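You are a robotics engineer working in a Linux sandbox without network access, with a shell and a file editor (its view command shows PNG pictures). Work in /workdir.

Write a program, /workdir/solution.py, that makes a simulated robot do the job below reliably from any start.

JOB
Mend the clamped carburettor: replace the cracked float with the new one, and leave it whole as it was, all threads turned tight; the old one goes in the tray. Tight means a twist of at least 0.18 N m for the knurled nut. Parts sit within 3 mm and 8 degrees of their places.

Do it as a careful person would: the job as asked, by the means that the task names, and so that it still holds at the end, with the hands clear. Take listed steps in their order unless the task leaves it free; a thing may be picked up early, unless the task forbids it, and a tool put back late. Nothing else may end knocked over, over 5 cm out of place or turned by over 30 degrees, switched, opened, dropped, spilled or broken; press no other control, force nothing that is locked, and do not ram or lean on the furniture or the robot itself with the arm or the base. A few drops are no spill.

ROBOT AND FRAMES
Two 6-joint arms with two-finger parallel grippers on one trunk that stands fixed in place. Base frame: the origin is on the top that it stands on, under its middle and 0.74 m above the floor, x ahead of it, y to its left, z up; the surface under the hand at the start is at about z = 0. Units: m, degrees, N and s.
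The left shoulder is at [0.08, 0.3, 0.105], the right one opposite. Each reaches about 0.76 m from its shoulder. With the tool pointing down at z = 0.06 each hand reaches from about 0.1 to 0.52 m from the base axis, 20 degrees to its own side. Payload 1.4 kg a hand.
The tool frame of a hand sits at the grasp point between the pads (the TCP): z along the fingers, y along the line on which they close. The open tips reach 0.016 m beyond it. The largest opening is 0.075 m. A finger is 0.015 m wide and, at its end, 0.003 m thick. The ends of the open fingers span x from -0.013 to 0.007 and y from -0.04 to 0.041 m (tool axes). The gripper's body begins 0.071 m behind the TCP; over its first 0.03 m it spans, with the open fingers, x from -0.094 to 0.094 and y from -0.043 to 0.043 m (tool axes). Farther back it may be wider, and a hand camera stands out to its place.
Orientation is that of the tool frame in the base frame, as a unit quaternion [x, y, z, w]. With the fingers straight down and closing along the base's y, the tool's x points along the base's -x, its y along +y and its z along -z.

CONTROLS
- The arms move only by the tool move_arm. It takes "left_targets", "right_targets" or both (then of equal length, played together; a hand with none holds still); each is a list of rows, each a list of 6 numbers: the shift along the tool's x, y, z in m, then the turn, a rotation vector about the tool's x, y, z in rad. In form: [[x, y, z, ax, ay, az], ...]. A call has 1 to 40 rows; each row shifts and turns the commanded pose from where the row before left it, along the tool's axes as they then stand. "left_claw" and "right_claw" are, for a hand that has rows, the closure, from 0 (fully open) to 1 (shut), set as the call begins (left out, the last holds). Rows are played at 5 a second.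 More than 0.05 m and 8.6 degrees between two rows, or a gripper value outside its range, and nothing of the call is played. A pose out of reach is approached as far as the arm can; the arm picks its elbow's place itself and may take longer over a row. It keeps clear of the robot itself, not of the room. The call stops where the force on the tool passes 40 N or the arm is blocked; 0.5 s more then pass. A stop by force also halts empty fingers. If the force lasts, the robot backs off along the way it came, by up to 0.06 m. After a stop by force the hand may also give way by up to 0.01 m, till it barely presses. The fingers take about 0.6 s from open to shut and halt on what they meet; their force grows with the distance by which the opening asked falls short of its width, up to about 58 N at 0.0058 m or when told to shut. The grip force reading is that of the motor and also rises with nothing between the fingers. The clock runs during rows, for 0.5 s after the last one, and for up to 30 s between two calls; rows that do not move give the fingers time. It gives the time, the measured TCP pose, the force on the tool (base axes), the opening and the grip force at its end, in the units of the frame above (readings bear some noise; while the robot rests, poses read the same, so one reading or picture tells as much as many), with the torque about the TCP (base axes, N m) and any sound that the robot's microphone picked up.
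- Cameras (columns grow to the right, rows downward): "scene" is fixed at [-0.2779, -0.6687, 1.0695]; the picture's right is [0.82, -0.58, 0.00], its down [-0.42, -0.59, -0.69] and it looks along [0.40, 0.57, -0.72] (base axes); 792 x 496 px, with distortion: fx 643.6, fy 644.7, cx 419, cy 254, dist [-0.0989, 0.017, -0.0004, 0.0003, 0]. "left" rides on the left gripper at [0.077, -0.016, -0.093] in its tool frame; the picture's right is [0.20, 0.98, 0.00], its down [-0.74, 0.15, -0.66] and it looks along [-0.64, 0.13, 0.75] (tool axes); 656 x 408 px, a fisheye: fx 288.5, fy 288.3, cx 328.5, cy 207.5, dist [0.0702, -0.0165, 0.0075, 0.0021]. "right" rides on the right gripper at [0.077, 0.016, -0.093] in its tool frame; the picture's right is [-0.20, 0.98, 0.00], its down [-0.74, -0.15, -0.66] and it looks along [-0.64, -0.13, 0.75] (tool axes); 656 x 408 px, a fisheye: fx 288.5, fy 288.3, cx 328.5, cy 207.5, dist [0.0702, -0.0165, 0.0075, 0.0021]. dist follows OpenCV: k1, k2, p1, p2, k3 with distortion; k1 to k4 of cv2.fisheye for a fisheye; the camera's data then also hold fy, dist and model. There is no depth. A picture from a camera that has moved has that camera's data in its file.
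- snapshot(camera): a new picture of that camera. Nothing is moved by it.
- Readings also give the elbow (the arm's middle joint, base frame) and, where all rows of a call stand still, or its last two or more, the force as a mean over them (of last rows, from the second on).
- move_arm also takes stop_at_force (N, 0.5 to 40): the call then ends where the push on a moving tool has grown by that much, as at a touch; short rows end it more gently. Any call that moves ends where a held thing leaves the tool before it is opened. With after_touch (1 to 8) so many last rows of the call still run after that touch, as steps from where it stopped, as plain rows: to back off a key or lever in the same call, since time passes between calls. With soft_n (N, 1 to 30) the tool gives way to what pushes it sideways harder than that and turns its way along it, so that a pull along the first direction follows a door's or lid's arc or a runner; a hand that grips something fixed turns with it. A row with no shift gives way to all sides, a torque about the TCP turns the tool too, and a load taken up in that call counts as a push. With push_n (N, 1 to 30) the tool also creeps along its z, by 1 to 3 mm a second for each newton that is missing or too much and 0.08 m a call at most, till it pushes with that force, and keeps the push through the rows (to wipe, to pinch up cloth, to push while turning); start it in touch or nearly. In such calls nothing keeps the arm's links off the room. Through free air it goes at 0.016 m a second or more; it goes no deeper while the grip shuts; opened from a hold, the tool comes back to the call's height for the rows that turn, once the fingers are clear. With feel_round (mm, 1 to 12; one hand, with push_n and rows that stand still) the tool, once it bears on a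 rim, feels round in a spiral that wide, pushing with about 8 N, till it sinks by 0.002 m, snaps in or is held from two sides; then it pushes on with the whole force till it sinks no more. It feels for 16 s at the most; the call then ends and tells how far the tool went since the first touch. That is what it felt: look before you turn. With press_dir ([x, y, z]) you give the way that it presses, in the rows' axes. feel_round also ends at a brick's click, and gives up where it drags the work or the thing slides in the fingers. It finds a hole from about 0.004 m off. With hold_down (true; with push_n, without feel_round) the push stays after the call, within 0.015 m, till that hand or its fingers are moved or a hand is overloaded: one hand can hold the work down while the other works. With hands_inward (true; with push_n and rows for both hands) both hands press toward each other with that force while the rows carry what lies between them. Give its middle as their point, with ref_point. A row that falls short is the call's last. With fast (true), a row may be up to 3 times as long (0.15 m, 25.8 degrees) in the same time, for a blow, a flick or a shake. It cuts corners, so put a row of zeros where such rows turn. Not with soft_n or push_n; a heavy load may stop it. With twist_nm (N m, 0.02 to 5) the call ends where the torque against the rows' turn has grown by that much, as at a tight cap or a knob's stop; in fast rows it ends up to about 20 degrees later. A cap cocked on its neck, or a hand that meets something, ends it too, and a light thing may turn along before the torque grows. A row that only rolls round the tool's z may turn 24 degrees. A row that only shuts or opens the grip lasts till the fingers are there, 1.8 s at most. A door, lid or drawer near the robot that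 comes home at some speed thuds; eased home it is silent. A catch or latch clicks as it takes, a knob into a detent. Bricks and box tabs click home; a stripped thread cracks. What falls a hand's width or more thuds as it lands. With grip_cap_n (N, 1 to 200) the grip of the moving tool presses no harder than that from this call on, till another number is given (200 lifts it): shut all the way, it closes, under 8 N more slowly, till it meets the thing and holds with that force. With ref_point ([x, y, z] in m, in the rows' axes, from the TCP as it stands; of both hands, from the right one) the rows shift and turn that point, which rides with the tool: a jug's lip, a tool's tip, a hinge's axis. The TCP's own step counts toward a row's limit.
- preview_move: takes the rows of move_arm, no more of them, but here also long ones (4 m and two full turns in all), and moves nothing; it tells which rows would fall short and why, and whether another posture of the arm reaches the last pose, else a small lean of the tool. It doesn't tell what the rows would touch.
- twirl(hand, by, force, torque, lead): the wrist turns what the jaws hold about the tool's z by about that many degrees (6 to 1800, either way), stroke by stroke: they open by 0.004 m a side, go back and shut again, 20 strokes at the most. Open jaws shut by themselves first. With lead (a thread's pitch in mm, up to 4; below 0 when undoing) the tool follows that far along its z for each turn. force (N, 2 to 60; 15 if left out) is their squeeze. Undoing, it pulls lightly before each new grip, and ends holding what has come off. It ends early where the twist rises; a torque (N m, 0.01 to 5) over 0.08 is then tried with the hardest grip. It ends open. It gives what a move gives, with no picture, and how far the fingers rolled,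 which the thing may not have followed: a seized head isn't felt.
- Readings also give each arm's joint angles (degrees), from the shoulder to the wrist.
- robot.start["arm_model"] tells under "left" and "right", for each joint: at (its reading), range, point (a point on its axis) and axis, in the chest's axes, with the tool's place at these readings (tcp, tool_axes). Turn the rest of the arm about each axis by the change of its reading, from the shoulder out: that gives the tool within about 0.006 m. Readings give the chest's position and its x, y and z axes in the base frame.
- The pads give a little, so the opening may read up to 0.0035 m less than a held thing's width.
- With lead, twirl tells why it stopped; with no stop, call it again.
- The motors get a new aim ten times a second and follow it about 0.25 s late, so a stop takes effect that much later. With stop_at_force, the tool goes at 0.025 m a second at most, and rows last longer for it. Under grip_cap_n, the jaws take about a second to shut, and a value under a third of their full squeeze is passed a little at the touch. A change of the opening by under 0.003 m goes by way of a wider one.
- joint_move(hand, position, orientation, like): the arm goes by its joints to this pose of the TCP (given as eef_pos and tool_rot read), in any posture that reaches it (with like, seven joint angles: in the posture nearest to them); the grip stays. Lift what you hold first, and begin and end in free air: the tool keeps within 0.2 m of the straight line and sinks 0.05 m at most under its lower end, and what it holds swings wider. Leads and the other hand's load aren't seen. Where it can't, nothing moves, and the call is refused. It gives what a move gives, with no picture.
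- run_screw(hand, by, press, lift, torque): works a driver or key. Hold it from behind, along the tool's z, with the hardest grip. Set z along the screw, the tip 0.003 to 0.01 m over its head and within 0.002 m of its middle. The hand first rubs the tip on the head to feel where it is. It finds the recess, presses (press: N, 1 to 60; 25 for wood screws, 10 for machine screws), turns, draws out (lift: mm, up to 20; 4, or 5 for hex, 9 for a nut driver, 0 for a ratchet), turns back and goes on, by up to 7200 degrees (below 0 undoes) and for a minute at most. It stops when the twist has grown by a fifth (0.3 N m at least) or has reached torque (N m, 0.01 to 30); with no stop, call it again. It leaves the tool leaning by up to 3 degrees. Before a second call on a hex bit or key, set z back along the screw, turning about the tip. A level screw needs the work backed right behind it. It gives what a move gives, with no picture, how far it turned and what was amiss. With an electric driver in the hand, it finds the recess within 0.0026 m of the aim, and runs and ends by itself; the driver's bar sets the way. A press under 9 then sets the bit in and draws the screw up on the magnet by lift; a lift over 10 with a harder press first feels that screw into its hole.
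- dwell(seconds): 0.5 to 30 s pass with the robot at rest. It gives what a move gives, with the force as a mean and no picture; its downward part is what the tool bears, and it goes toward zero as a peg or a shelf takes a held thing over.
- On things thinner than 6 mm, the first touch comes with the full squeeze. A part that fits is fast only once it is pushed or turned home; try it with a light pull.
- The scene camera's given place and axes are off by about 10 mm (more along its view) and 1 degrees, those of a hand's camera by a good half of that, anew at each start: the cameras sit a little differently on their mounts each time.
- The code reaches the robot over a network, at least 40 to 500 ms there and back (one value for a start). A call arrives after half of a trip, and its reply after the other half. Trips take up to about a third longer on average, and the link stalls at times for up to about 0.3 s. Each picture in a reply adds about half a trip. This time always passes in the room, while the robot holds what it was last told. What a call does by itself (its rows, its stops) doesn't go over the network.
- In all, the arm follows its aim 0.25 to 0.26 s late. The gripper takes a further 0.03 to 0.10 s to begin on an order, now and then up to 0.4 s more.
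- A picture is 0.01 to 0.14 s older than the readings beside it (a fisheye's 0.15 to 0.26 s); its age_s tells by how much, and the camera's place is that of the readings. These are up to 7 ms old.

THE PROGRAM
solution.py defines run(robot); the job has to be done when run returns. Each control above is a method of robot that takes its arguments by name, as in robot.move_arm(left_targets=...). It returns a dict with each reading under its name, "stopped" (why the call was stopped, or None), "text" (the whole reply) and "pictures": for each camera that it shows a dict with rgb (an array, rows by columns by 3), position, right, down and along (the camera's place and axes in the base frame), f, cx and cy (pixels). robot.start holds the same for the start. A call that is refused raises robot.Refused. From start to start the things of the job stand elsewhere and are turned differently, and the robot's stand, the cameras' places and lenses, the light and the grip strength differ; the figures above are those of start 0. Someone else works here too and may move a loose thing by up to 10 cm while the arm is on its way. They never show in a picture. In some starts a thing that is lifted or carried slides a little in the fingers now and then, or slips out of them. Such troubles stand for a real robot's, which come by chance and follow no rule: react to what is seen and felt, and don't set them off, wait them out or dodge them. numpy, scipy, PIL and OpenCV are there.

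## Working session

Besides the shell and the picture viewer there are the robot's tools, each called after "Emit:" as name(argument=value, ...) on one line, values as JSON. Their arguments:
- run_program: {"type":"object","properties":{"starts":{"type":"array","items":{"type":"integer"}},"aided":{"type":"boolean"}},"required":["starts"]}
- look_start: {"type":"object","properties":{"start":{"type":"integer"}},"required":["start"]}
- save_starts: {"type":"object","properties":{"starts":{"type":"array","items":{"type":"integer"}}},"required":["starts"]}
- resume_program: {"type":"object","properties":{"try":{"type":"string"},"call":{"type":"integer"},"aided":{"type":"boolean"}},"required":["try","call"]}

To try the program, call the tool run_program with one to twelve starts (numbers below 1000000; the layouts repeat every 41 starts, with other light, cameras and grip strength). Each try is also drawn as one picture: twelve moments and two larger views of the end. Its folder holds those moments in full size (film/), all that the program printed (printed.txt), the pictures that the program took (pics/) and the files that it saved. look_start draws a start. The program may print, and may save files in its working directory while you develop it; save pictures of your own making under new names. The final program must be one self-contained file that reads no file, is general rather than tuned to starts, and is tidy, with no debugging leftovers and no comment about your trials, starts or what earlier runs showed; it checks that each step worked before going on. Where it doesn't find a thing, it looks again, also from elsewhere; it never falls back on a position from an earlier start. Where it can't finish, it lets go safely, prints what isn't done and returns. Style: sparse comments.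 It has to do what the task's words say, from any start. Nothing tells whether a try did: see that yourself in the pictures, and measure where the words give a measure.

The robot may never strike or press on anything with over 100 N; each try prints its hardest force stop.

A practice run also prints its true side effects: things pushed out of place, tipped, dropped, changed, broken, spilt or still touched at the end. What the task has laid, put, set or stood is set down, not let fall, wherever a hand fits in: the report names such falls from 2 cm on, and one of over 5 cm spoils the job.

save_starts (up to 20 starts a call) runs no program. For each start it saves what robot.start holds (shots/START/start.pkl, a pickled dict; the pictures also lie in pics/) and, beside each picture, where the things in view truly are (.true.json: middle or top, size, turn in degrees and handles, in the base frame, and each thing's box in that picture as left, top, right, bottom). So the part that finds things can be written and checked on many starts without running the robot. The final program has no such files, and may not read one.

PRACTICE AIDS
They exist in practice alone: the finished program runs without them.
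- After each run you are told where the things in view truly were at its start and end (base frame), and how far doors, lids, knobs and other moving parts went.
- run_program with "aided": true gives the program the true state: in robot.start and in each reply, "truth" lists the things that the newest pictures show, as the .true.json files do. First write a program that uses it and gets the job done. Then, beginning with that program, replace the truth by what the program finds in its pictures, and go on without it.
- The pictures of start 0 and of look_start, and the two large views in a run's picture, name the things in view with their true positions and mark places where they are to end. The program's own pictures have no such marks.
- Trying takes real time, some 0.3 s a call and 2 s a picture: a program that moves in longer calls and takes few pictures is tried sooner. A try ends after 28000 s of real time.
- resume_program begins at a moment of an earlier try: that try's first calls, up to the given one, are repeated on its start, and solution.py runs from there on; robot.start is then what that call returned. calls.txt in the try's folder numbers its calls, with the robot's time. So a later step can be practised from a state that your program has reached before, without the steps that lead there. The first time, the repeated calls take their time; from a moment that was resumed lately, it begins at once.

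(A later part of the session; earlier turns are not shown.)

View /workdir/pics/a.png

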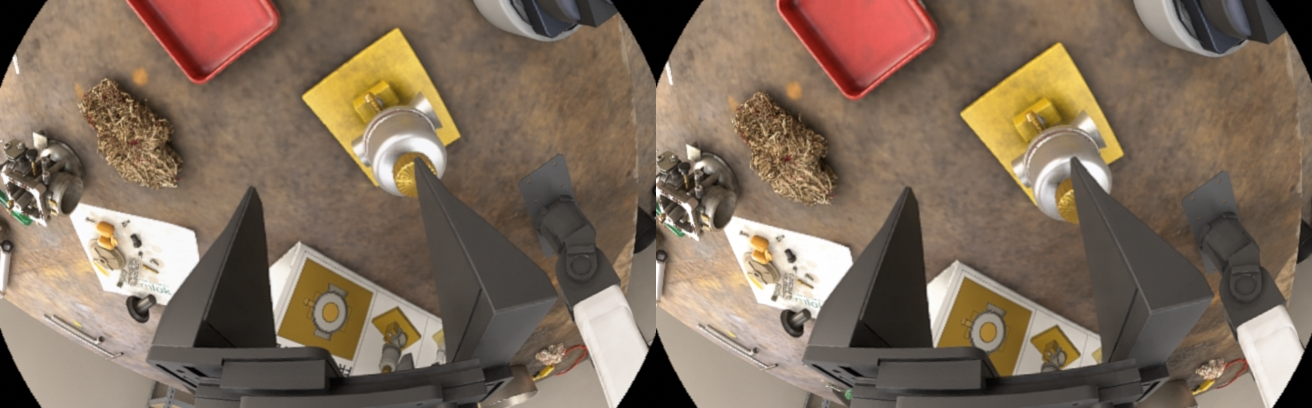

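```bash
mkdir -p /workdir/dev; cd /workdir/dev; cat > kin0.py <<'E'
import numpy as np, pickle
from scipy.spatial.transform import Rotation as Rot

def pose(R, p):
    T = np.eye(4); T[:3, :3] = R; T[:3, 3] = p
    return T
def inv(T):
    return pose(T[:3, :3].T, -T[:3, :3].T @ T[:3, 3])
def rot(v):
    return Rot.from_rotvec(v).as_matrix()
def rotvec(R):
    return Rot.from_matrix(R).as_rotvec()
def down(yaw):
    return rot([0, 0, np.radians(yaw)]) @ np.diag([-1., 1, -1])
J = [0, 1, 3, 4, 5, 6]
class Kin:
    def __init__(s, start, side):
        m = start['arm_model'][side]
        off = np.array(start['chest position'])
        s.at = np.radians(m['at'])[J]; s.range = np.radians(m['range'])[J]
        s.pt = np.array(m['point'])[J] + off
        a = np.array(m['axis'])[J]; s.ax = a / np.linalg.norm(a, axis=1)[:, None]
        s.T0 = pose(Rot.from_matrix(np.array(m['tool_axes']).T).as_matrix(), np.array(m['tcp']) + off)
    def fk(s, q, jac=False):
        T = np.eye(4); A = []; P = []
        for i in range(6):
            A.append(T[:3, :3] @ s.ax[i]); P.append(T[:3, :3] @ s.pt[i] + T[:3, 3])
            R = rot(s.ax[i] * (q[i] - s.at[i])); T = T @ pose(R, s.pt[i] - R @ s.pt[i])
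        T = T @ s.T0
        if jac:
            A = np.array(A); return T, np.vstack([np.cross(A, T[:3, 3] - np.array(P)).T, A.T])
        return T
    def ik(s, T, q):
        q = np.array(q, float)
        for _ in range(30):
            F, Jm = s.fk(q, True)
            e = np.r_[T[:3, 3] - F[:3, 3], rotvec(T[:3, :3] @ F[:3, :3].T)]
            if np.abs(e).max() < 1e-7: break
            d = np.linalg.solve(Jm.T @ Jm + 1e-6 * np.eye(6), Jm.T @ e)
            q += d * min(1, 0.4 / np.abs(d).max())
        return q
def read(r, h):
    return pose(Rot.from_quat(r[h + '_tool_rot']).as_matrix(), r[h + '_eef_pos'])
def row(A, B):
    D = inv(A) @ B
    return [float(v) for v in np.r_[D[:3, 3], rotvec(D[:3, :3])]]
def line(A, B, step=0.03, turn=7):
    rv = rotvec(A[:3, :3].T @ B[:3, :3]); d = B[:3, 3] - A[:3, 3]
    n = int(max(1, np.ceil(np.linalg.norm(d) / step), np.ceil(np.degrees(np.linalg.norm(rv)) / turn)))
    return [pose(A[:3, :3] @ rot(rv * i / n), A[:3, 3] + d * i / n) for i in range(1, n + 1)]
class Arm0:
    def __init__(s, robot, h, log):
        s.robot, s.h, s.log = robot, h, log
        s.kin = Kin(robot.start, h) if 'arm_model' in robot.start else Kin(pickle.load(open('/workdir/shots/0/start.pkl', 'rb')), h)
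        s.cmd = read(robot.start, h); s.r = robot.start
    def play(s, path, tag=None, claw=None, **kw):
        rows = []
        for T in path:
            rows.append(row(s.cmd, T)); s.cmd = T
        if claw is not None: kw[s.h + '_claw'] = claw
        s.r = s.robot.move_arm(**{s.h + '_targets': rows}, **kw)
        s.log.append(dict(s.r, cmd=s.cmd, tag=tag, h=s.h))
        for k in s.r:
            if 'reach' in k: print(k, s.r[k])
        if s.r['stopped']: print('stopped', s.r['stopped'])
        return s.r
    def go(s, T, **kw):
        return s.play(line(s.cmd, T), **kw)
    @property
    def T(s): return read(s.r, s.h)
    @property
    def q(s): return np.radians(s.r[s.h + '_joint angles'])[J]
    def snap(s, cam=None, tag=None):
        s.robot.dwell(seconds=0.5)
        r = s.robot.snapshot(camera=cam or s.h)
        s.log.append(dict(s.r, pictures=r['pictures'], truth=r.get('truth'), cmd=s.cmd, tag=tag, h=s.h))
        return r['pictures'][cam or s.h]
E
cat > e2.py <<'E'
def run(robot):
    log = []
    a = Arm0(robot, 'left', log)
    a.go(pose(down(-10), [0.25, 0.25, 0.15]))
    a.go(pose(down(-67), [0.172, 0.03, 0.148]))
    a.snap()
    q0 = a.kin.ik(a.cmd, a.q)
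    for j in range(6):
        amp = [1.2, 1.2, 1.2, 3, 3, 3][j]
        sg = [1, -1, -1, -1, 1, 1][j]
        for k, f in enumerate([.25, .5, .75, 1, 1.25, 1.5, 1.25, 1, .75, .5, .25, 0, -.25, -.5, -.25, 0, .25, 0]):
            q = q0.copy(); q[j] += sg * np.radians(amp * f)
            a.play([a.kin.fk(q)], tag=(j, sg * amp * f))
            if k in (1, 3, 5, 7, 9, 11, 13, 15): a.snap(tag=(j, sg * amp * f))
    pickle.dump(log, open('log.pkl', 'wb'))
E
cat kin0.py e2.py > ../solution.py
```

```text
(no output)
```

Emit:
run_program(starts=[0], aided=true)

```text
start 0: the program ran to its end; ended at 212 s after 208 calls; force stops 0; side effects: none; picture: runs/006_start0/film.png
truly, at the start (base frame, m): clamped carburettor middle [0.172, 0.03, 0.053], turned -94.0 degrees; new float middle [0.234, 0.359, 0.011], turned -141.0 degrees; float cup middle [0.172, 0.03, 0.083], turned -94.0 degrees; knurled nut middle [0.172, 0.03, 0.107], turned -94.0 degrees; scrap top [0.216, -0.15, 0.004], turned -100.0 degrees; idle screw middle [0.483, -0.252, 0.079], turned to 180.0 degrees (shut 0.0, open 540.0); choke knob middle [0.448, -0.218, 0.054], slid to 0.0 (shut 0.0, open 0.013); carburettor leaflet middle [0.417, 0.315, 0.133], turned -83.0 degrees; throttle lever middle [0.47, -0.243, 0.047], turned to -0.0 degrees (shut 0.0, open 75.0); stripped carburettor middle [0.493, -0.208, 0.046], turned -70.0 degrees; oily cotton waste middle [0.367, -0.134, 0.016]; float pin middle [0.553, -0.324, 0.001], turned -37.0 degrees; jet needle middle [0.57, -0.289, 0.001], turned -44.0 degrees; big screwdriver middle [0.307, -0.361, 0.013], turned 33.0 degrees; fallen leaf middle [0.484, -0.452, 0.001], turned -120.0 degrees; float bowl middle [0.572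, -0.396, 0.02], turned -48.0 degrees
truly, at the end (base frame, m): clamped carburettor middle [0.172, 0.03, 0.053], turned -94.0 degrees; new float middle [0.234, 0.359, 0.011], turned -141.0 degrees; float cup middle [0.172, 0.03, 0.083], turned -94.0 degrees; knurled nut middle [0.172, 0.03, 0.107], turned -94.0 degrees; scrap top [0.216, -0.15, 0.004], turned -100.0 degrees; idle screw middle [0.483, -0.252, 0.079], turned to 180.0 degrees (shut 0.0, open 540.0); choke knob middle [0.448, -0.218, 0.054], slid to 0.0 (shut 0.0, open 0.013); throttle lever middle [0.47, -0.243, 0.047], turned to -0.0 degrees (shut 0.0, open 75.0); stripped carburettor middle [0.493, -0.208, 0.046], turned -70.0 degrees; oily cotton waste middle [0.367, -0.134, 0.016]; float pin middle [0.553, -0.324, 0.001], turned -37.0 degrees; jet needle middle [0.57, -0.289, 0.001], turned -44.0 degrees; big screwdriver middle [0.307, -0.361, 0.013], turned 33.0 degrees; fallen leaf middle [0.484, -0.452, 0.001], turned -120.0 degrees; float bowl middle [0.572, -0.396, 0.02], turned -48.0 degrees; tray middle [0.216, -0.15, 0.012], turned -100.0 degrees
truly, parts that move: idle screw turns from 0 (shut) to 540 (open) degrees: 180 at the start, 180 to 180 on the way, 180 at the end; choke knob slides from 0 (shut) to 13 (open) mm: 0 at the start, 0 to 0 on the way, 0 at the end; throttle lever turns from 0 (shut) to 75 (open) degrees: -0 at the start, -0 to -0 on the way, -0 at the end
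```

```bash
cd /workdir/dev; cat > an2.py <<'E'
from kin0 import *
import matplotlib; matplotlib.use('Agg'); import matplotlib.pyplot as plt
E
python3 -c "import matplotlib; print(matplotlib.__version__)"; python3 -c "import torch" ; python3 -c "import sklearn"; python3 -c "import numba"; python3 -c "import mujoco"; which gcc g++; pip list 2>/dev/null | head -50
python3 - <<'E'
from kin0 import *
np.set_printoptions(precision=2,suppress=True,linewidth=160)
L=pickle.load(open('../runs/006_start0/log.pkl','rb'))
st=pickle.load(open('../shots/0/start.pkl','rb'))
k=Kin(st,'left')
for r in L[:2]:
    q=np.radians(r['left_joint angles'])[J]
    T=read(r,'left'); F=k.fk(q)
    print((F[:3,3]-T[:3,3])*1000,np.degrees(rotvec(F[:3,:3]@T[:3,:3].T)), (T[:3,3]-r['cmd'][:3,3])*1000, r['left_joint angles'])
q=np.radians(L[1]['left_joint angles'])[J]
q0=k.ik(L[1]['cmd'],q)
cur=None
for r in L[3:]:
    if r['pictures']: continue
    j=r['tag'][0]
    if j!=cur: print('\nJ',j); cur=j
    qm=k.ik(read(r,'left'),q)
    print('%.2f:%.2f'%(r['tag'][1],np.degrees(qm-q0)[j]),end='  ')
    if r['tag'][1]==0: print(np.degrees(qm-q0),end=' ')
E
```

```text
[-0.47  0.1   0.1 ] [ 0.01 -0.   -0.05] [12.5 -0.6 -0.2] [12.7, -5.3, 0.0, 103.8, 80.2, 88.9, 2.1]
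[-0.2  -0.19 -0.02] [0.05 0.09 0.  ] [-3.5 -0.3 -1.4] [67.3, 12.8, 0.0, 85.2, 80.6, 89.0, 1.9]

J 0
0.30:-0.11  0.60:0.06  0.90:0.12  1.20:0.53  1.50:0.94  1.80:1.17  1.50:1.15  1.20:1.02  0.90:0.85  0.60:0.79  0.30:0.78  0.00:0.61  [ 0.61 -0.74  0.42 -0.68 -0.85  0.46] -0.30:0.21  -0.60:-0.06  -0.30:-0.09  0.00:-0.07  [-0.07 -0.72  0.4  -0.67 -0.85  0.51] 0.30:0.10  0.00:0.04  [ 0.04 -0.62  0.23 -0.6  -0.85  0.56] 
J 1
-0.30:-0.76  -0.60:-0.75  -0.90:-0.74  -1.20:-0.69  -1.50:-0.74  -1.80:-0.75  -1.50:-0.84  -1.20:-0.81  -0.90:-0.82  -0.60:-0.73  -0.30:-0.65  -0.00:-0.74  [-0.03 -0.74  0.2  -0.71 -0.82  0.39] 0.30:-0.60  0.60:-0.42  0.30:-0.48  -0.00:-0.47  [ 0.03 -0.47  0.15 -0.55 -0.66  0.45] -0.30:-0.47  -0.00:-0.43  [ 0.12 -0.43  0.08 -0.51 -0.66  0.38] 
J 2
-0.30:0.06  -0.60:0.06  -0.90:-0.08  -1.20:-0.62  -1.50:-0.57  -1.80:-0.78  -1.50:-1.05  -1.20:-0.99  -0.90:-0.89  -0.60:-0.95  -0.30:-0.91  -0.00:-0.94  [ 0.12 -0.37 -0.94 -0.53 -0.68  0.39] 0.30:-0.92  0.60:-0.79  0.30:-0.43  -0.00:-0.48  [ 0.05 -0.34 -0.48 -0.37 -0.72  0.31] -0.30:-0.47  -0.00:-0.55  [ 0.06 -0.29 -0.55 -0.44 -0.66  0.33] 
J 3
-0.75:-0.48  -1.50:-0.68  -2.25:-1.00  -3.00:-1.31  -3.75:-2.42  -4.50:-3.32  -3.75:-3.27  -3.00:-3.28  -2.25:-3.11  -1.50:-2.65  -0.75:-2.26  0.00:-1.15  [-0.02 -0.22 -0.41 -1.15 -0.59  0.25] 0.75:-0.65  1.50:0.60  0.75:0.61  0.00:0.47  [-0.   -0.24 -0.36  0.47 -0.6   0.25] -0.75:0.26  0.00:0.32  [-0.01 -0.24 -0.31  0.32 -0.54  0.24] 
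J 4
0.75:-0.54  1.50:0.13  2.25:1.02  3.00:1.62  3.75:2.45  4.50:3.11  3.75:3.11  3.00:3.02  2.25:2.86  1.50:2.54  0.75:1.78  0.00:0.98  [-0.02 -0.04 -0.45  0.46  0.98  0.14] -0.75:0.22  -1.50:-0.51  -0.75:-0.60  0.00:-0.51  [-0.08 -0.13 -0.31  0.37 -0.51  0.18] 0.75:-0.35  0.00:-0.35  [ 0.03 -0.18 -0.23  0.31 -0.35  0.29] 
J 5
0.75:0.32  1.50:0.36  2.25:1.01  3.00:1.84  3.75:2.38  4.50:3.41  3.75:3.62  3.00:3.50  2.25:3.37  1.50:2.63  0.75:1.78  0.00:1.28  [ 0.04 -0.06 -0.25  0.37 -0.32  1.28] -0.75:0.23  -1.50:-0.46  -0.75:-0.59  0.00:-0.42  [-0.    0.01 -0.26  0.41 -0.38 -0.42] 0.75:-0.39  0.00:-0.39  [-0.08 -0.01 -0.23  0.4  -0.38 -0.39] Traceback (most recent call last):
  File "<string>", line 1, in <module>
    import matplotlib; print(matplotlib.__version__)
    ^^^^^^^^^^^^^^^^^
ModuleNotFoundError: No module named 'matplotlib'
Traceback (most recent call last):
  File "<string>", line 1, in <module>
    import torch
ModuleNotFoundError: No module named 'torch'
Traceback (most recent call last):
  File "<string>", line 1, in <module>
    import sklearn
ModuleNotFoundError: No module named 'sklearn'
Traceback (most recent call last):
  File "<string>", line 1, in <module>
    import numba
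ModuleNotFoundError: No module named 'numba'
which: no gcc in (/usr/local/sbin:/usr/local/bin:/usr/sbin:/usr/bin:/sbin:/bin)
which: no g++ in (/usr/local/sbin:/usr/local/bin:/usr/sbin:/usr/bin:/sbin:/bin)
```

```bash
cd /workdir; ls runs/006_start0/pics | head -12; python3 -c "
import cv2,glob
f=sorted(glob.glob('runs/006_start0/pics/*_left.png'))[1]
cv2.imwrite('pics/a.png',cv2.resize(cv2.imread(f),None,fx=2.2,fy=2.2,interpolation=cv2.INTER_CUBIC))"
```

```text
000_left.json
000_left.png
000_right.json
000_right.png
000_scene.json
000_scene.png
005_left.json
005_left.png
009_left.json
009_left.png
014_left.json
014_left.png
```

View /workdir/pics/a.png

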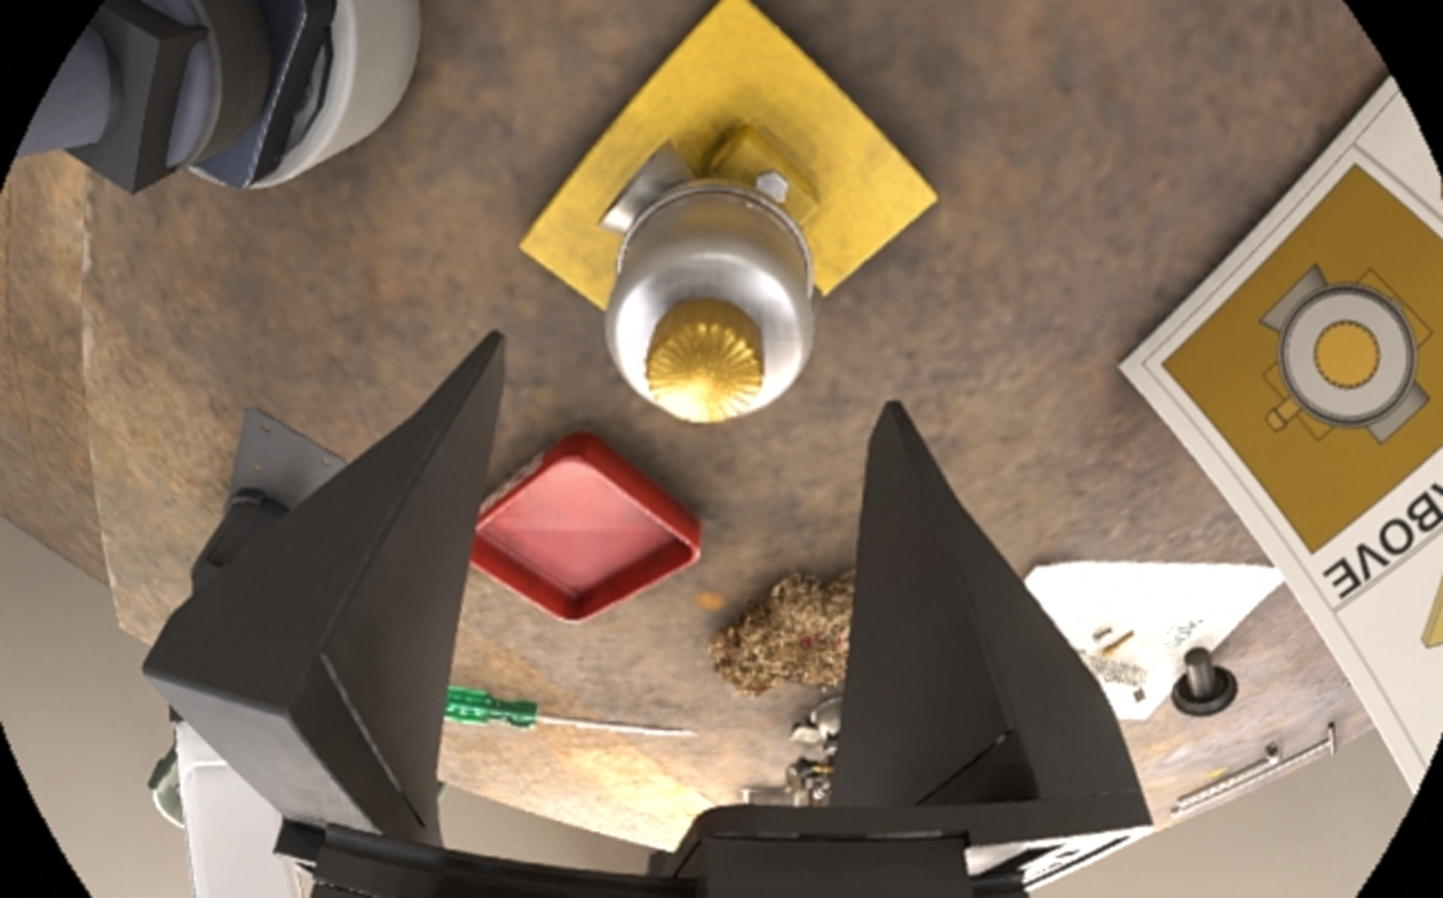

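```bash
cd /workdir/dev; cat > e3.py <<'E'
def run(robot):
    log = []
    a = Arm0(robot, 'left', log)
    b = Arm0(robot, 'right', log)
    b.go(pose(down(20), [0.27, -0.25, 0.15]))
    for c in (0, 0.2, 0.35, 0.5, 0.65, 0.8, 1.0):
        a.play([a.cmd] * 2, claw=c); a.snap(tag=c)
        b.play([b.cmd] * 2, claw=c); b.snap(tag=c)
        print(c, a.r['left_width'], b.r['right_width'], a.r['left_grip_force'])
    b.play([b.cmd] * 2, claw=0)
    a.go(pose(down(-10), [0.25, 0.25, 0.15]), claw=0)
    a.go(pose(down(-10), [0.25, 0.1, 0.15]), claw=0)
    b.go(pose(down(60) @ rot([0, -0.6, 0]), [0.2, -0.1, 0.17]))
    b.snap()
    a.go(pose(down(-100), [0.25, 0.1, 0.15]), claw=0)
    b.snap()
    a.go(pose(down(-170), [0.25, 0.1, 0.15]), claw=0)
    b.snap()
    pickle.dump(log, open('log.pkl', 'wb'))
E
cat kin0.py e3.py > ../solution.py; cd ..; python3 - <<'E'
import cv2,numpy as np
out=[]
for h in ('left','right'):
    A=np.array([cv2.imread(f'shots/{s}/pics/000_{h}.png') for s in range(60)]).astype(np.float32)
    out.append(np.vstack([np.median(A,0),np.percentile(A,90,axis=0)]))
cv2.imwrite('pics/a.png',np.hstack(out))
import json
for s in range(6): 
    for h in ('left','right'):
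        d=json.load(open(f'shots/{s}/pics/000_{h}.json')); print({k:d[k] for k in ('f','fy','cx','cy','dist')})
E
```

```text
{'f': 288.5, 'fy': 288.3, 'cx': 328.5, 'cy': 207.5, 'dist': [0.0702, -0.0165, 0.0075, 0.0021]}
{'f': 288.5, 'fy': 288.3, 'cx': 328.5, 'cy': 207.5, 'dist': [0.0702, -0.0165, 0.0075, 0.0021]}
{'f': 288.5, 'fy': 288.3, 'cx': 328.5, 'cy': 207.5, 'dist': [0.0702, -0.0165, 0.0075, 0.0021]}
{'f': 288.5, 'fy': 288.3, 'cx': 328.5, 'cy': 207.5, 'dist': [0.0702, -0.0165, 0.0075, 0.0021]}
{'f': 288.5, 'fy': 288.3, 'cx': 328.5, 'cy': 207.5, 'dist': [0.0702, -0.0165, 0.0075, 0.0021]}
{'f': 288.5, 'fy': 288.3, 'cx': 328.5, 'cy': 207.5, 'dist': [0.0702, -0.0165, 0.0075, 0.0021]}
{'f': 288.5, 'fy': 288.3, 'cx': 328.5, 'cy': 207.5, 'dist': [0.0702, -0.0165, 0.0075, 0.0021]}
{'f': 288.5, 'fy': 288.3, 'cx': 328.5, 'cy': 207.5, 'dist': [0.0702, -0.0165, 0.0075, 0.0021]}
{'f': 288.5, 'fy': 288.3, 'cx': 328.5, 'cy': 207.5, 'dist': [0.0702, -0.0165, 0.0075, 0.0021]}
{'f': 288.5, 'fy': 288.3, 'cx': 328.5, 'cy': 207.5, 'dist': [0.0702, -0.0165, 0.0075, 0.0021]}
{'f': 288.5, 'fy': 288.3, 'cx': 328.5, 'cy': 207.5, 'dist': [0.0702, -0.0165, 0.0075, 0.0021]}
{'f': 288.5, 'fy': 288.3, 'cx': 328.5, 'cy': 207.5, 'dist': [0.0702, -0.0165, 0.0075, 0.0021]}[ WARN:0@3.483] global loadsave.cpp:1063 imwrite_ Unsupported depth image for selected encoder is fallbacked to CV_8U.
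```

Emit:
run_program(starts=[0], aided=true)

```text
start 0: the program ran to its end; ended at 68 s after 55 calls; force stops 0; side effects: none; picture: runs/007_start0/film.png
truly, at the start (base frame, m): clamped carburettor middle [0.172, 0.03, 0.053], turned -94.0 degrees; new float middle [0.234, 0.359, 0.011], turned -141.0 degrees; float cup middle [0.172, 0.03, 0.083], turned -94.0 degrees; knurled nut middle [0.172, 0.03, 0.107], turned -94.0 degrees; scrap top [0.216, -0.15, 0.004], turned -100.0 degrees; idle screw middle [0.483, -0.252, 0.079], turned to 180.0 degrees (shut 0.0, open 540.0); choke knob middle [0.448, -0.218, 0.054], slid to 0.0 (shut 0.0, open 0.013); carburettor leaflet middle [0.417, 0.315, 0.133], turned -83.0 degrees; throttle lever middle [0.47, -0.243, 0.047], turned to -0.0 degrees (shut 0.0, open 75.0); stripped carburettor middle [0.493, -0.208, 0.046], turned -70.0 degrees; oily cotton waste middle [0.367, -0.134, 0.016]; float pin middle [0.553, -0.324, 0.001], turned -37.0 degrees; jet needle middle [0.57, -0.289, 0.001], turned -44.0 degrees; big screwdriver middle [0.307, -0.361, 0.013], turned 33.0 degrees; fallen leaf middle [0.484, -0.452, 0.001], turned -120.0 degrees; float bowl middle [0.572, -0.396, 0.02], turned -48.0 degrees
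truly, at the end (base frame, m): clamped carburettor middle [0.172, 0.03, 0.053], turned -94.0 degrees; new float middle [0.234, 0.359, 0.011], turned -141.0 degrees; float cup middle [0.172, 0.03, 0.083], turned -94.0 degrees; knurled nut middle [0.172, 0.03, 0.107], turned -94.0 degrees; scrap top [0.216, -0.15, 0.004], turned -100.0 degrees; tray middle [0.216, -0.15, 0.012], turned -100.0 degrees; oily cotton waste middle [0.367, -0.134, 0.016]; carburettor leaflet middle [0.417, 0.315, 0.133], turned -83.0 degrees; choke knob middle [0.448, -0.218, 0.054], slid to 0.0 (shut 0.0, open 0.013); throttle lever middle [0.47, -0.243, 0.047], turned to -0.0 degrees (shut 0.0, open 75.0); pilot jet middle [0.495, -0.215, 0.083], turned -70.0 degrees; big screwdriver middle [0.307, -0.361, 0.013], turned 33.0 degrees; idle screw middle [0.483, -0.252, 0.079], turned to 180.0 degrees (shut 0.0, open 540.0); stripped carburettor middle [0.493, -0.208, 0.046], turned -70.0 degrees; bowl screw middle [0.51, -0.089, 0.003], turned 72.0 degrees; plunger nut middle [0.528, -0.064, 0.006], turned -125.0 degrees
truly, parts that move: idle screw turns from 0 (shut) to 540 (open) degrees: 180 at the start, 180 to 180 on the way, 180 at the end; choke knob slides from 0 (shut) to 13 (open) mm: 0 at the start, 0 to 0 on the way, 0 at the end; throttle lever turns from 0 (shut) to 75 (open) degrees: -0 at the start, -0 to -0 on the way, -0 at the end
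0 0.0745 0.0749 0.1
0.2 0.0599 0.06 0.0
0.35 0.0491 0.0491 0.1
0.5 0.0379 0.0381 0.1
0.65 0.0259 0.0259 0.0
0.8 0.0149 0.0152 0.1
1.0 0.0 0.0 44.5
```

View /workdir/pics/a.png

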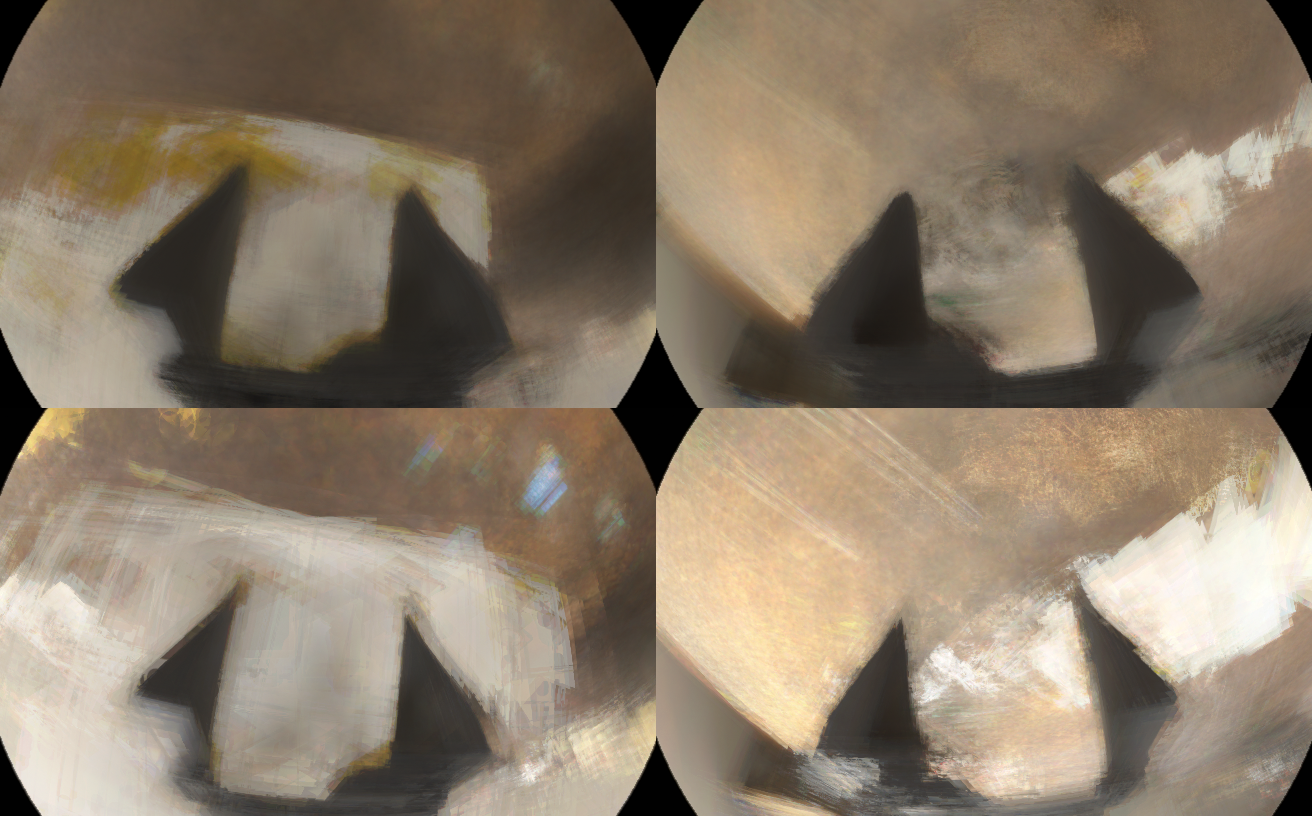

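```bash
cd /workdir/dev; python3 - <<'E'
import pickle,cv2,numpy as np
L=pickle.load(open('../runs/007_start0/log.pkl','rb'))
P=[(r['h'],r['tag'],r['pictures'][r['h']]['rgb']) for r in L if r['pictures']]
g=lambda im:(255*(im[:,:,::-1]/255.)**0.6).astype(np.uint8)
l=[g(p[2])[120:,50:560] for p in P if p[0]=='left']
r=[g(p[2])[120:,100:610] for p in P if p[0]=='right']
cv2.imwrite('../pics/a.png',np.vstack([np.hstack([l[0],l[3],l[6]]),np.hstack([r[0],r[3],r[6]]),np.hstack([g(p[2])[120:,100:610] for p in P[-3:]])]))
E
```

```text
(no output)
```

View /workdir/pics/a.png

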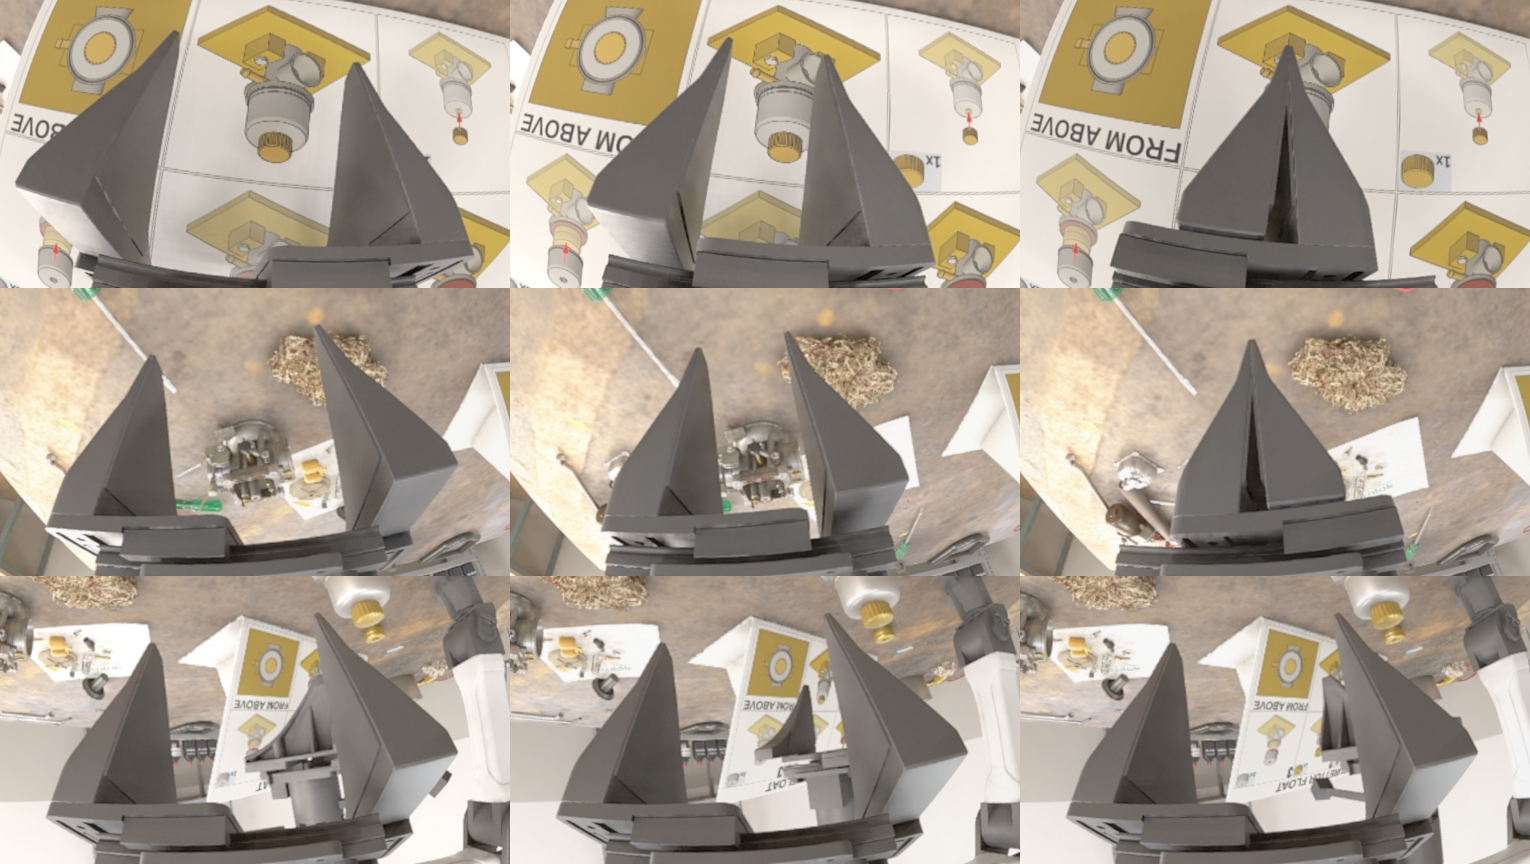

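```bash
cd /workdir/dev; cat > vis0.py <<'E'
import cv2
from kin0 import *
class View:
    def __init__(s, pic):
        s.rgb = np.asarray(pic['rgb']).astype(np.float32)
        s.f = np.array([pic['f'], pic.get('fy', pic['f'])]); s.c = np.array([pic['cx'], pic['cy']])
        s.k = np.array(pic.get('dist', np.zeros(5)), float); s.fish = pic.get('model') == 'fisheye'
        s.T = pose(Rot.from_matrix(np.array([pic['right'], pic['down'], pic['along']]).T).as_matrix(), pic['position'])
    def project(s, P):
        P = np.asarray(P, float); k = s.k
        if s.fish:
            r = np.hypot(P[..., 0], P[..., 1]) + 1e-12; t = np.arctan2(r, P[..., 2]); u = t * t
            xy = P[..., :2] * (t * (1 + u * (k[0] + u * (k[1] + u * (k[2] + u * k[3])))) / r)[..., None]
        else:
            x, y = P[..., 0] / P[..., 2], P[..., 1] / P[..., 2]; u = x * x + y * y
            g = 1 + u * (k[0] + u * (k[1] + u * k[4]))
            xy = np.stack([x * g + 2 * k[2] * x * y + k[3] * (u + 2 * x * x), y * g + k[2] * (u + 2 * y * y) + 2 * k[3] * x * y], -1)
        return xy * s.f + s.c
    def rays(s, uv):
        uv = np.asarray(uv, float).reshape(-1, 1, 2)
        K = np.array([[s.f[0], 0, s.c[0]], [0, s.f[1], s.c[1]], [0, 0, 1]])
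        xy = (cv2.fisheye.undistortPoints(uv, K, s.k) if s.fish else cv2.undistortPoints(uv, K, s.k)).reshape(-1, 2)
        d = np.c_[xy, np.ones(len(xy))]
        return d / np.linalg.norm(d, axis=1)[:, None]
def apply(T, P):
    return np.asarray(P) @ T[:3, :3].T + T[:3, 3]
def sample(img, uv):
    uv = uv.astype(np.float32)
    return cv2.remap(img, uv[..., 0], uv[..., 1], cv2.INTER_LINEAR, borderMode=cv2.BORDER_REPLICATE)
def find_edges(img, uv, n, reach, signed=True):
    d = np.arange(-reach - 2, reach + 2.01, 0.5)
    t = n[:, ::-1] * [1, -1]
    prof = sum(sample(img, uv[:, None] + n[:, None] * d[None, :, None] + t[:, None] * o) for o in (-1, 0, 1)) / 3
    g = (prof[:, :-3] - prof[:, 3:]); d = (d[:-3] + d[3:]) / 2
    g = np.maximum(g, 0) if signed else (np.linalg.norm(g, axis=2) if g.ndim == 3 else np.abs(g))
    peak = (g[:, 1:-1] >= g[:, :-2]) & (g[:, 1:-1] > g[:, 2:])
    sc = np.where(peak, g[:, 1:-1], 0) * np.exp(-0.5 * (d[1:-1] / (0.7 * reach)) ** 2)
    i = sc.argmax(1) + 1; a = np.arange(len(uv))
    l, m, r = g[a, i - 1], g[a, i], g[a, i + 1]
    off = d[i] + 0.25 * (l - r) / np.minimum(l - 2 * m + r, -1e-6)
    ok = sc.max(1) > 0
    return np.where(ok, off, 0), np.where(ok, m, 0)
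def nudge(T, x):
    return T @ pose(rot(x[3:]), x[:3])
E
python3 - <<'E'
from vis0 import *
np.set_printoptions(precision=1,suppress=True,linewidth=160)
L=pickle.load(open('../runs/006_start0/log.pkl','rb'))
r=[r for r in L if r['pictures']][0]
v=View(r['pictures']['left']); X=inv(read(r,'left'))@v.T; print(np.round(X,4).tolist())
def hit(px,ax,val):
    d=v.rays(np.array(px)/2.2-0.27)@X[:3,:3].T; o=X[:3,3]
    return (o+d*((val-o[ax])/d[:,ax])[:,None])*1000
print(hit([(497,331),(480,348),(440,392),(410,418),(300,500),(190,595),(145,665)],0,0.007))
print(hit([(893,402),(910,418),(945,490),(1030,600),(1115,710),(1150,820)],0,0.007))
print(hit([(497,331),(505,340),(500,400),(480,500),(455,640),(440,780)],1,-0.0375))
print(hit([(893,402),(872,440),(862,520),(850,650),(833,800)],1,0.0375))
for s in range(3):
    st=pickle.load(open(f'../shots/{s}/start.pkl','rb'))
    for h in ('left','right'):
        X=inv(read(st,h))@View(st['pictures'][h]).T; print(X[:3,3]*1000,np.degrees(rotvec(X[:3,:3])))
E
```

```text
[[0.1939, -0.7446, -0.6388, 0.0788], [0.981, 0.1451, 0.1286, -0.0149], [-0.0031, -0.6516, 0.7586, -0.0942], [0.0, 0.0, 0.0, 1.0]]
[[  7.  -49.5  21.3]
 [  7.  -51.   13.9]
 [  7.  -53.7  -2.4]
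 [  7.  -56.4 -10.9]
 [  7.  -66.5 -33.7]
 [  7.  -74.7 -54.3]
 [  7.  -75.4 -66.1]]
[[  7.   38.   18.4]
 [  7.   40.9  13.3]
 [  7.   42.9  -9. ]
 [  7.   52.7 -34.5]
 [  7.   61.9 -55.9]
 [  7.   61.1 -74.4]]
[[ 31.9 -37.5 -18.7]
 [ 28.  -37.5 -14.7]
 [ 19.3 -37.5 -17.9]
 [ 10.3 -37.5 -30.6]
 [ -0.5 -37.5 -48. ]
 [-13.1 -37.5 -64.3]]
[[  7.7  37.5  17.3]
 [ -5.1  37.5  19.5]
 [-18.7  37.5   6.4]
 [-37.1  37.5 -17.4]
 [-57.9  37.5 -45.4]]
[ 78.  -15.4 -93.1] [-34.3 -27.9  74.8]
[ 77.2  15.9 -93.1] [-29.5 -36.2  96.9]
[ 78.1 -16.3 -93. ] [-34.4 -28.   74.7]
[ 77.3  16.3 -93.3] [-29.5 -36.2  96.6]
[ 78.3 -16.7 -93. ] [-34.4 -28.   74.7]
[ 77.6  16.2 -93.2] [-29.5 -36.4  96.9]
```

```bash
cd /workdir/dev; cat > fingers.py <<'E'
from vis0 import *
from scipy.optimize import least_squares
from scipy.sparse import lil_matrix
np.set_printoptions(precision=1,suppress=True,linewidth=160)
OUT=np.array([(7,1.5,16),(7,3,11),(7,4.5,0),(7,7,-12),(7,11,-24),(7,15,-34),(7,19,-44),(7,22,-52)])/1000.
INN=np.array([(-7,0,14),(-12,0,9),(-18,0,1),(-24,0,-7),(-32,0,-17),(-41,0,-29),(-50,0,-42)])/1000.
TIP=np.array([(7,0.7,16),(-3,0,16)])/1000.
NOM={'left':pose(rot(np.radians([-34.4,-28.0,74.7])),[0.0775,-0.016,-0.093]),'right':pose(rot(np.radians([-29.5,-36.3,96.8])),[0.0775,0.016,-0.093])}
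def poly(K,n):
    u=(np.arange(n)+.5)/n
    return (K[:-1,None]*(1-u)[None,:,None]+K[1:,None]*u[None,:,None]).reshape(-1,3), np.repeat(np.diff(K,axis=0),n,0)
def model(sh,w,h):
    O,I=sh
    Ps,Ts,Ss=[],[],[]
    for s in (-1,1):
        m=np.array([1,s,1]); o=np.array([0,s*w/2,0])
        for K,sg in ((O,1),(I,-1)):
            if sg<0 and (w<0.03 or (w<0.055 and (s<0)==(h=='left'))): continue
            P,T=poly(K*m+o,4); Ps.append(P);Ts.append(T);Ss.append(np.full(len(P),s*sg))
    return np.vstack(Ps),np.vstack(Ts),np.concatenate(Ss)
def geo(v,X,sh,w,h):
    P,T,S=model(sh,w,h); Xi=inv(X)
    uv=v.project(apply(Xi,P)); t=v.project(apply(Xi,P+T*0.01))-uv; t/=np.linalg.norm(t,axis=1)[:,None]
    return uv,np.c_[t[:,1],-t[:,0]]*S[:,None]
def chan(v):
    return -40*np.log(v.rgb[...,0]*1.3-v.rgb[...,2]*0.3+25).astype(np.float32)
def XX(h,x): 
    X=NOM[h].copy(); X[:3,3]+=x[:3]/1000; X[:3,:3]=rot(np.radians(x[3:]))@X[:3,:3]; return X
SIG=np.array([4,4,4,.5,.5,.5])
def fit1(items,h,sh):
    best=None
    G=[]
    for v,w in items:
        g=cv2.GaussianBlur(v.ch,(0,0),2); G.append(np.dstack([cv2.Sobel(g,-1,1,0),cv2.Sobel(g,-1,0,1)])/8)
    for dx in range(-12,13,3):
      for dy in range(-12,13,2):
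        for dz in range(-12,13,3):
            x=np.array([dx,dy,dz,0,0,0.]); sc=0
            v,w=items[0]
            uv,n=geo(v,XX(h,x),sh,w,h)
            sc=np.clip(-(sample(G[0],uv[None])[0]*n).sum(1),0,3).sum()
            if best is None or sc>best[0]: best=sc,x
    return best[1]
def meas(items,h,sh,x,reach):
    M=[]
    for v,w in items:
        uv,n=geo(v,XX(h,x),sh,w,h); d,g=find_edges(v.ch,uv,n,reach); M.append((uv+n*d[:,None],n,np.clip(g/8,0,1)))
    return M
def res(items,h,sh,x,M):
    return np.concatenate([((geo(v,XX(h,x),sh,w,h)[0]-m[0])*m[1]).sum(1)*m[2] for (v,w),m in zip(items,M)])
if __name__=='__main__':
    sets=[]
    for s in range(40):
        st=pickle.load(open(f'../shots/{s}/start.pkl','rb'))
        for h in ('left','right'):
            sets.append((h,[(View(st['pictures'][h]),0.075)]))
    L=pickle.load(open('../runs/007_start0/log.pkl','rb'))
    for r in L:
        if r['pictures'] and r['tag']: sets[r['h']=='right'][1].append((View(r['pictures'][r['h']]),0.075*(1-r['tag'])))
    for h,it in sets:
        for v,w in it: v.ch=chan(v); v.rgb=v.rgb.astype(np.uint8)
    def shp(p):
        O=OUT.copy();I=INN.copy()
        O[:,1]+=p[:8]/1000;O[:,0]+=p[8:16]/1000;I[:,0]+=p[16:23]/1000;I[:,1]+=p[23:30]/1000
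        return O,I
    p=np.zeros(30); ps=np.r_[np.full(8,5),np.full(8,.5),np.full(7,8),np.full(7,.3)]
    xs=np.array([fit1(it,h,shp(p)) for h,it in sets])
    for reach in (10,8,6,4,3,3,2,2):
        Ms=[meas(it,h,shp(p),x,reach) for (h,it),x in zip(sets,xs)]
        for _ in range(3):
            H=np.diag(1/ps**2)*20; b=-H@p; blocks=[]; allr=[]
            for (h,it),x,M in zip(sets,xs,Ms):
                r=res(it,h,shp(p),x,M); allr.append(r)
                Jx=np.array([(res(it,h,shp(p),x+e*.01,M)-r)/.01 for e in np.eye(6)]).T
                Jp=np.array([(res(it,h,shp(p+e*.01),x,M)-r)/.01 for e in np.eye(30)]).T
                W=1/(1+(r/(0.2*reach))**2)/0.7**2
                A=Jx.T*W@Jx+np.diag(1/SIG**2); B=Jx.T*W@Jp; gx=-Jx.T*W@r-x/SIG**2
                H+=Jp.T*W@Jp-B.T@np.linalg.solve(A,B); b+=-Jp.T*W@r-B.T@np.linalg.solve(A,gx); blocks.append((A,B,gx))
            dp=np.linalg.solve(H,b); p+=dp
            for x,(A,B,gx) in zip(xs,blocks): x+=np.linalg.solve(A,gx-B@dp)
        print(reach,np.median(np.abs(np.concatenate(allr))).round(3),xs[::2].mean(0),xs[1::2].mean(0),xs.std(0),flush=True)
    print(shp(p)[0].T*1000,shp(p)[1].T*1000,xs[:6],sep='\n')
    pickle.dump((shp(p),xs),open('fing.pkl','wb'))
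    ims=[]
    for k,i in ((0,0),(0,3),(1,0),(5,0),(8,0),(1,6)):
        h,it=sets[k]; v,w=it[i]; im=cv2.resize((255*(v.rgb[:,:,::-1]/255.)**.6).astype(np.uint8),None,fx=2,fy=2)
        for u in geo(v,XX(h,xs[k]),shp(p),w,h)[0]: cv2.circle(im,tuple(np.round(u*2+.5).astype(int)),1,(0,255,0),-1)
        ims.append(im[260:700,300:1020])
    cv2.imwrite('../pics/a.png',np.vstack([np.hstack(ims[i:i+2]) for i in (0,2,4)]))
E
time python3 fingers.py
```

```text
10 0.206 [-0.6 -0.6 -0.5 -0.   0.2 -0.6] [-0.9  0.5  1.8 -0.2 -0.   0.4] [4.9 3.7 5.6 0.4 0.3 0.6]
8 0.171 [-0.6 -0.6 -0.8 -0.   0.2 -0.7] [-0.9  0.5  1.4 -0.2 -0.   0.4] [4.9 3.7 5.5 0.4 0.3 0.6]
6 0.164 [-0.7 -0.6 -1.  -0.   0.2 -0.6] [-1.   0.5  1.1 -0.2 -0.   0.5] [4.9 3.7 5.5 0.4 0.3 0.6]
4 0.16 [-0.8 -0.5 -1.2 -0.   0.2 -0.6] [-1.1  0.5  1.  -0.2 -0.   0.4] [4.9 3.7 5.5 0.4 0.3 0.6]
3 0.158 [-0.9 -0.3 -1.2 -0.   0.2 -0.6] [-1.2  0.4  0.9 -0.2  0.   0.4] [4.9 3.6 5.5 0.4 0.3 0.5]
3 0.159 [-0.9 -0.3 -1.4 -0.   0.2 -0.5] [-1.3  0.4  0.7 -0.2  0.   0.4] [4.9 3.6 5.5 0.4 0.3 0.5]
2 0.157 [-0.9 -0.1 -1.4  0.   0.2 -0.5] [-1.3  0.3  0.8 -0.2  0.   0.3] [4.8 3.5 5.5 0.4 0.3 0.4]
2 0.157 [-0.9 -0.1 -1.4  0.   0.1 -0.4] [-1.3  0.2  0.8 -0.2  0.   0.3] [4.9 3.5 5.5 0.4 0.3 0.4]
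[[  7.    7.    6.6   6.7   7.2   7.3   7.4   6.9]
 [ -1.5   2.    4.1   6.1  10.4  14.5  18.5  22.3]
 [ 16.   11.    0.  -12.  -24.  -34.  -44.  -52. ]]
[[ -6.  -10.  -17.  -23.  -30.9 -40.3 -48.5]
 [ -0.2  -0.3  -0.3  -0.1   0.2   0.6   0.3]
 [ 14.    9.    1.   -7.  -17.  -29.  -42. ]]
[[-8.6  6.6  7.5  0.1  0.2 -0.4]
 [-2.2 -3.1 -0.1 -0.5  0.4  0.3]
 [ 0.3 -2.8  8.  -0.4 -0.2 -0.4]
 [-9.2  0.8 11.  -0.2  0.1  0.4]
 [-0.9  3.5 -1.5 -0.2  0.3 -0.3]
 [-0.1 -2.4  0.8 -0.1  0.3  0.2]]
real	0m22.699s
user	0m22.304s
sys	0m0.471s
```

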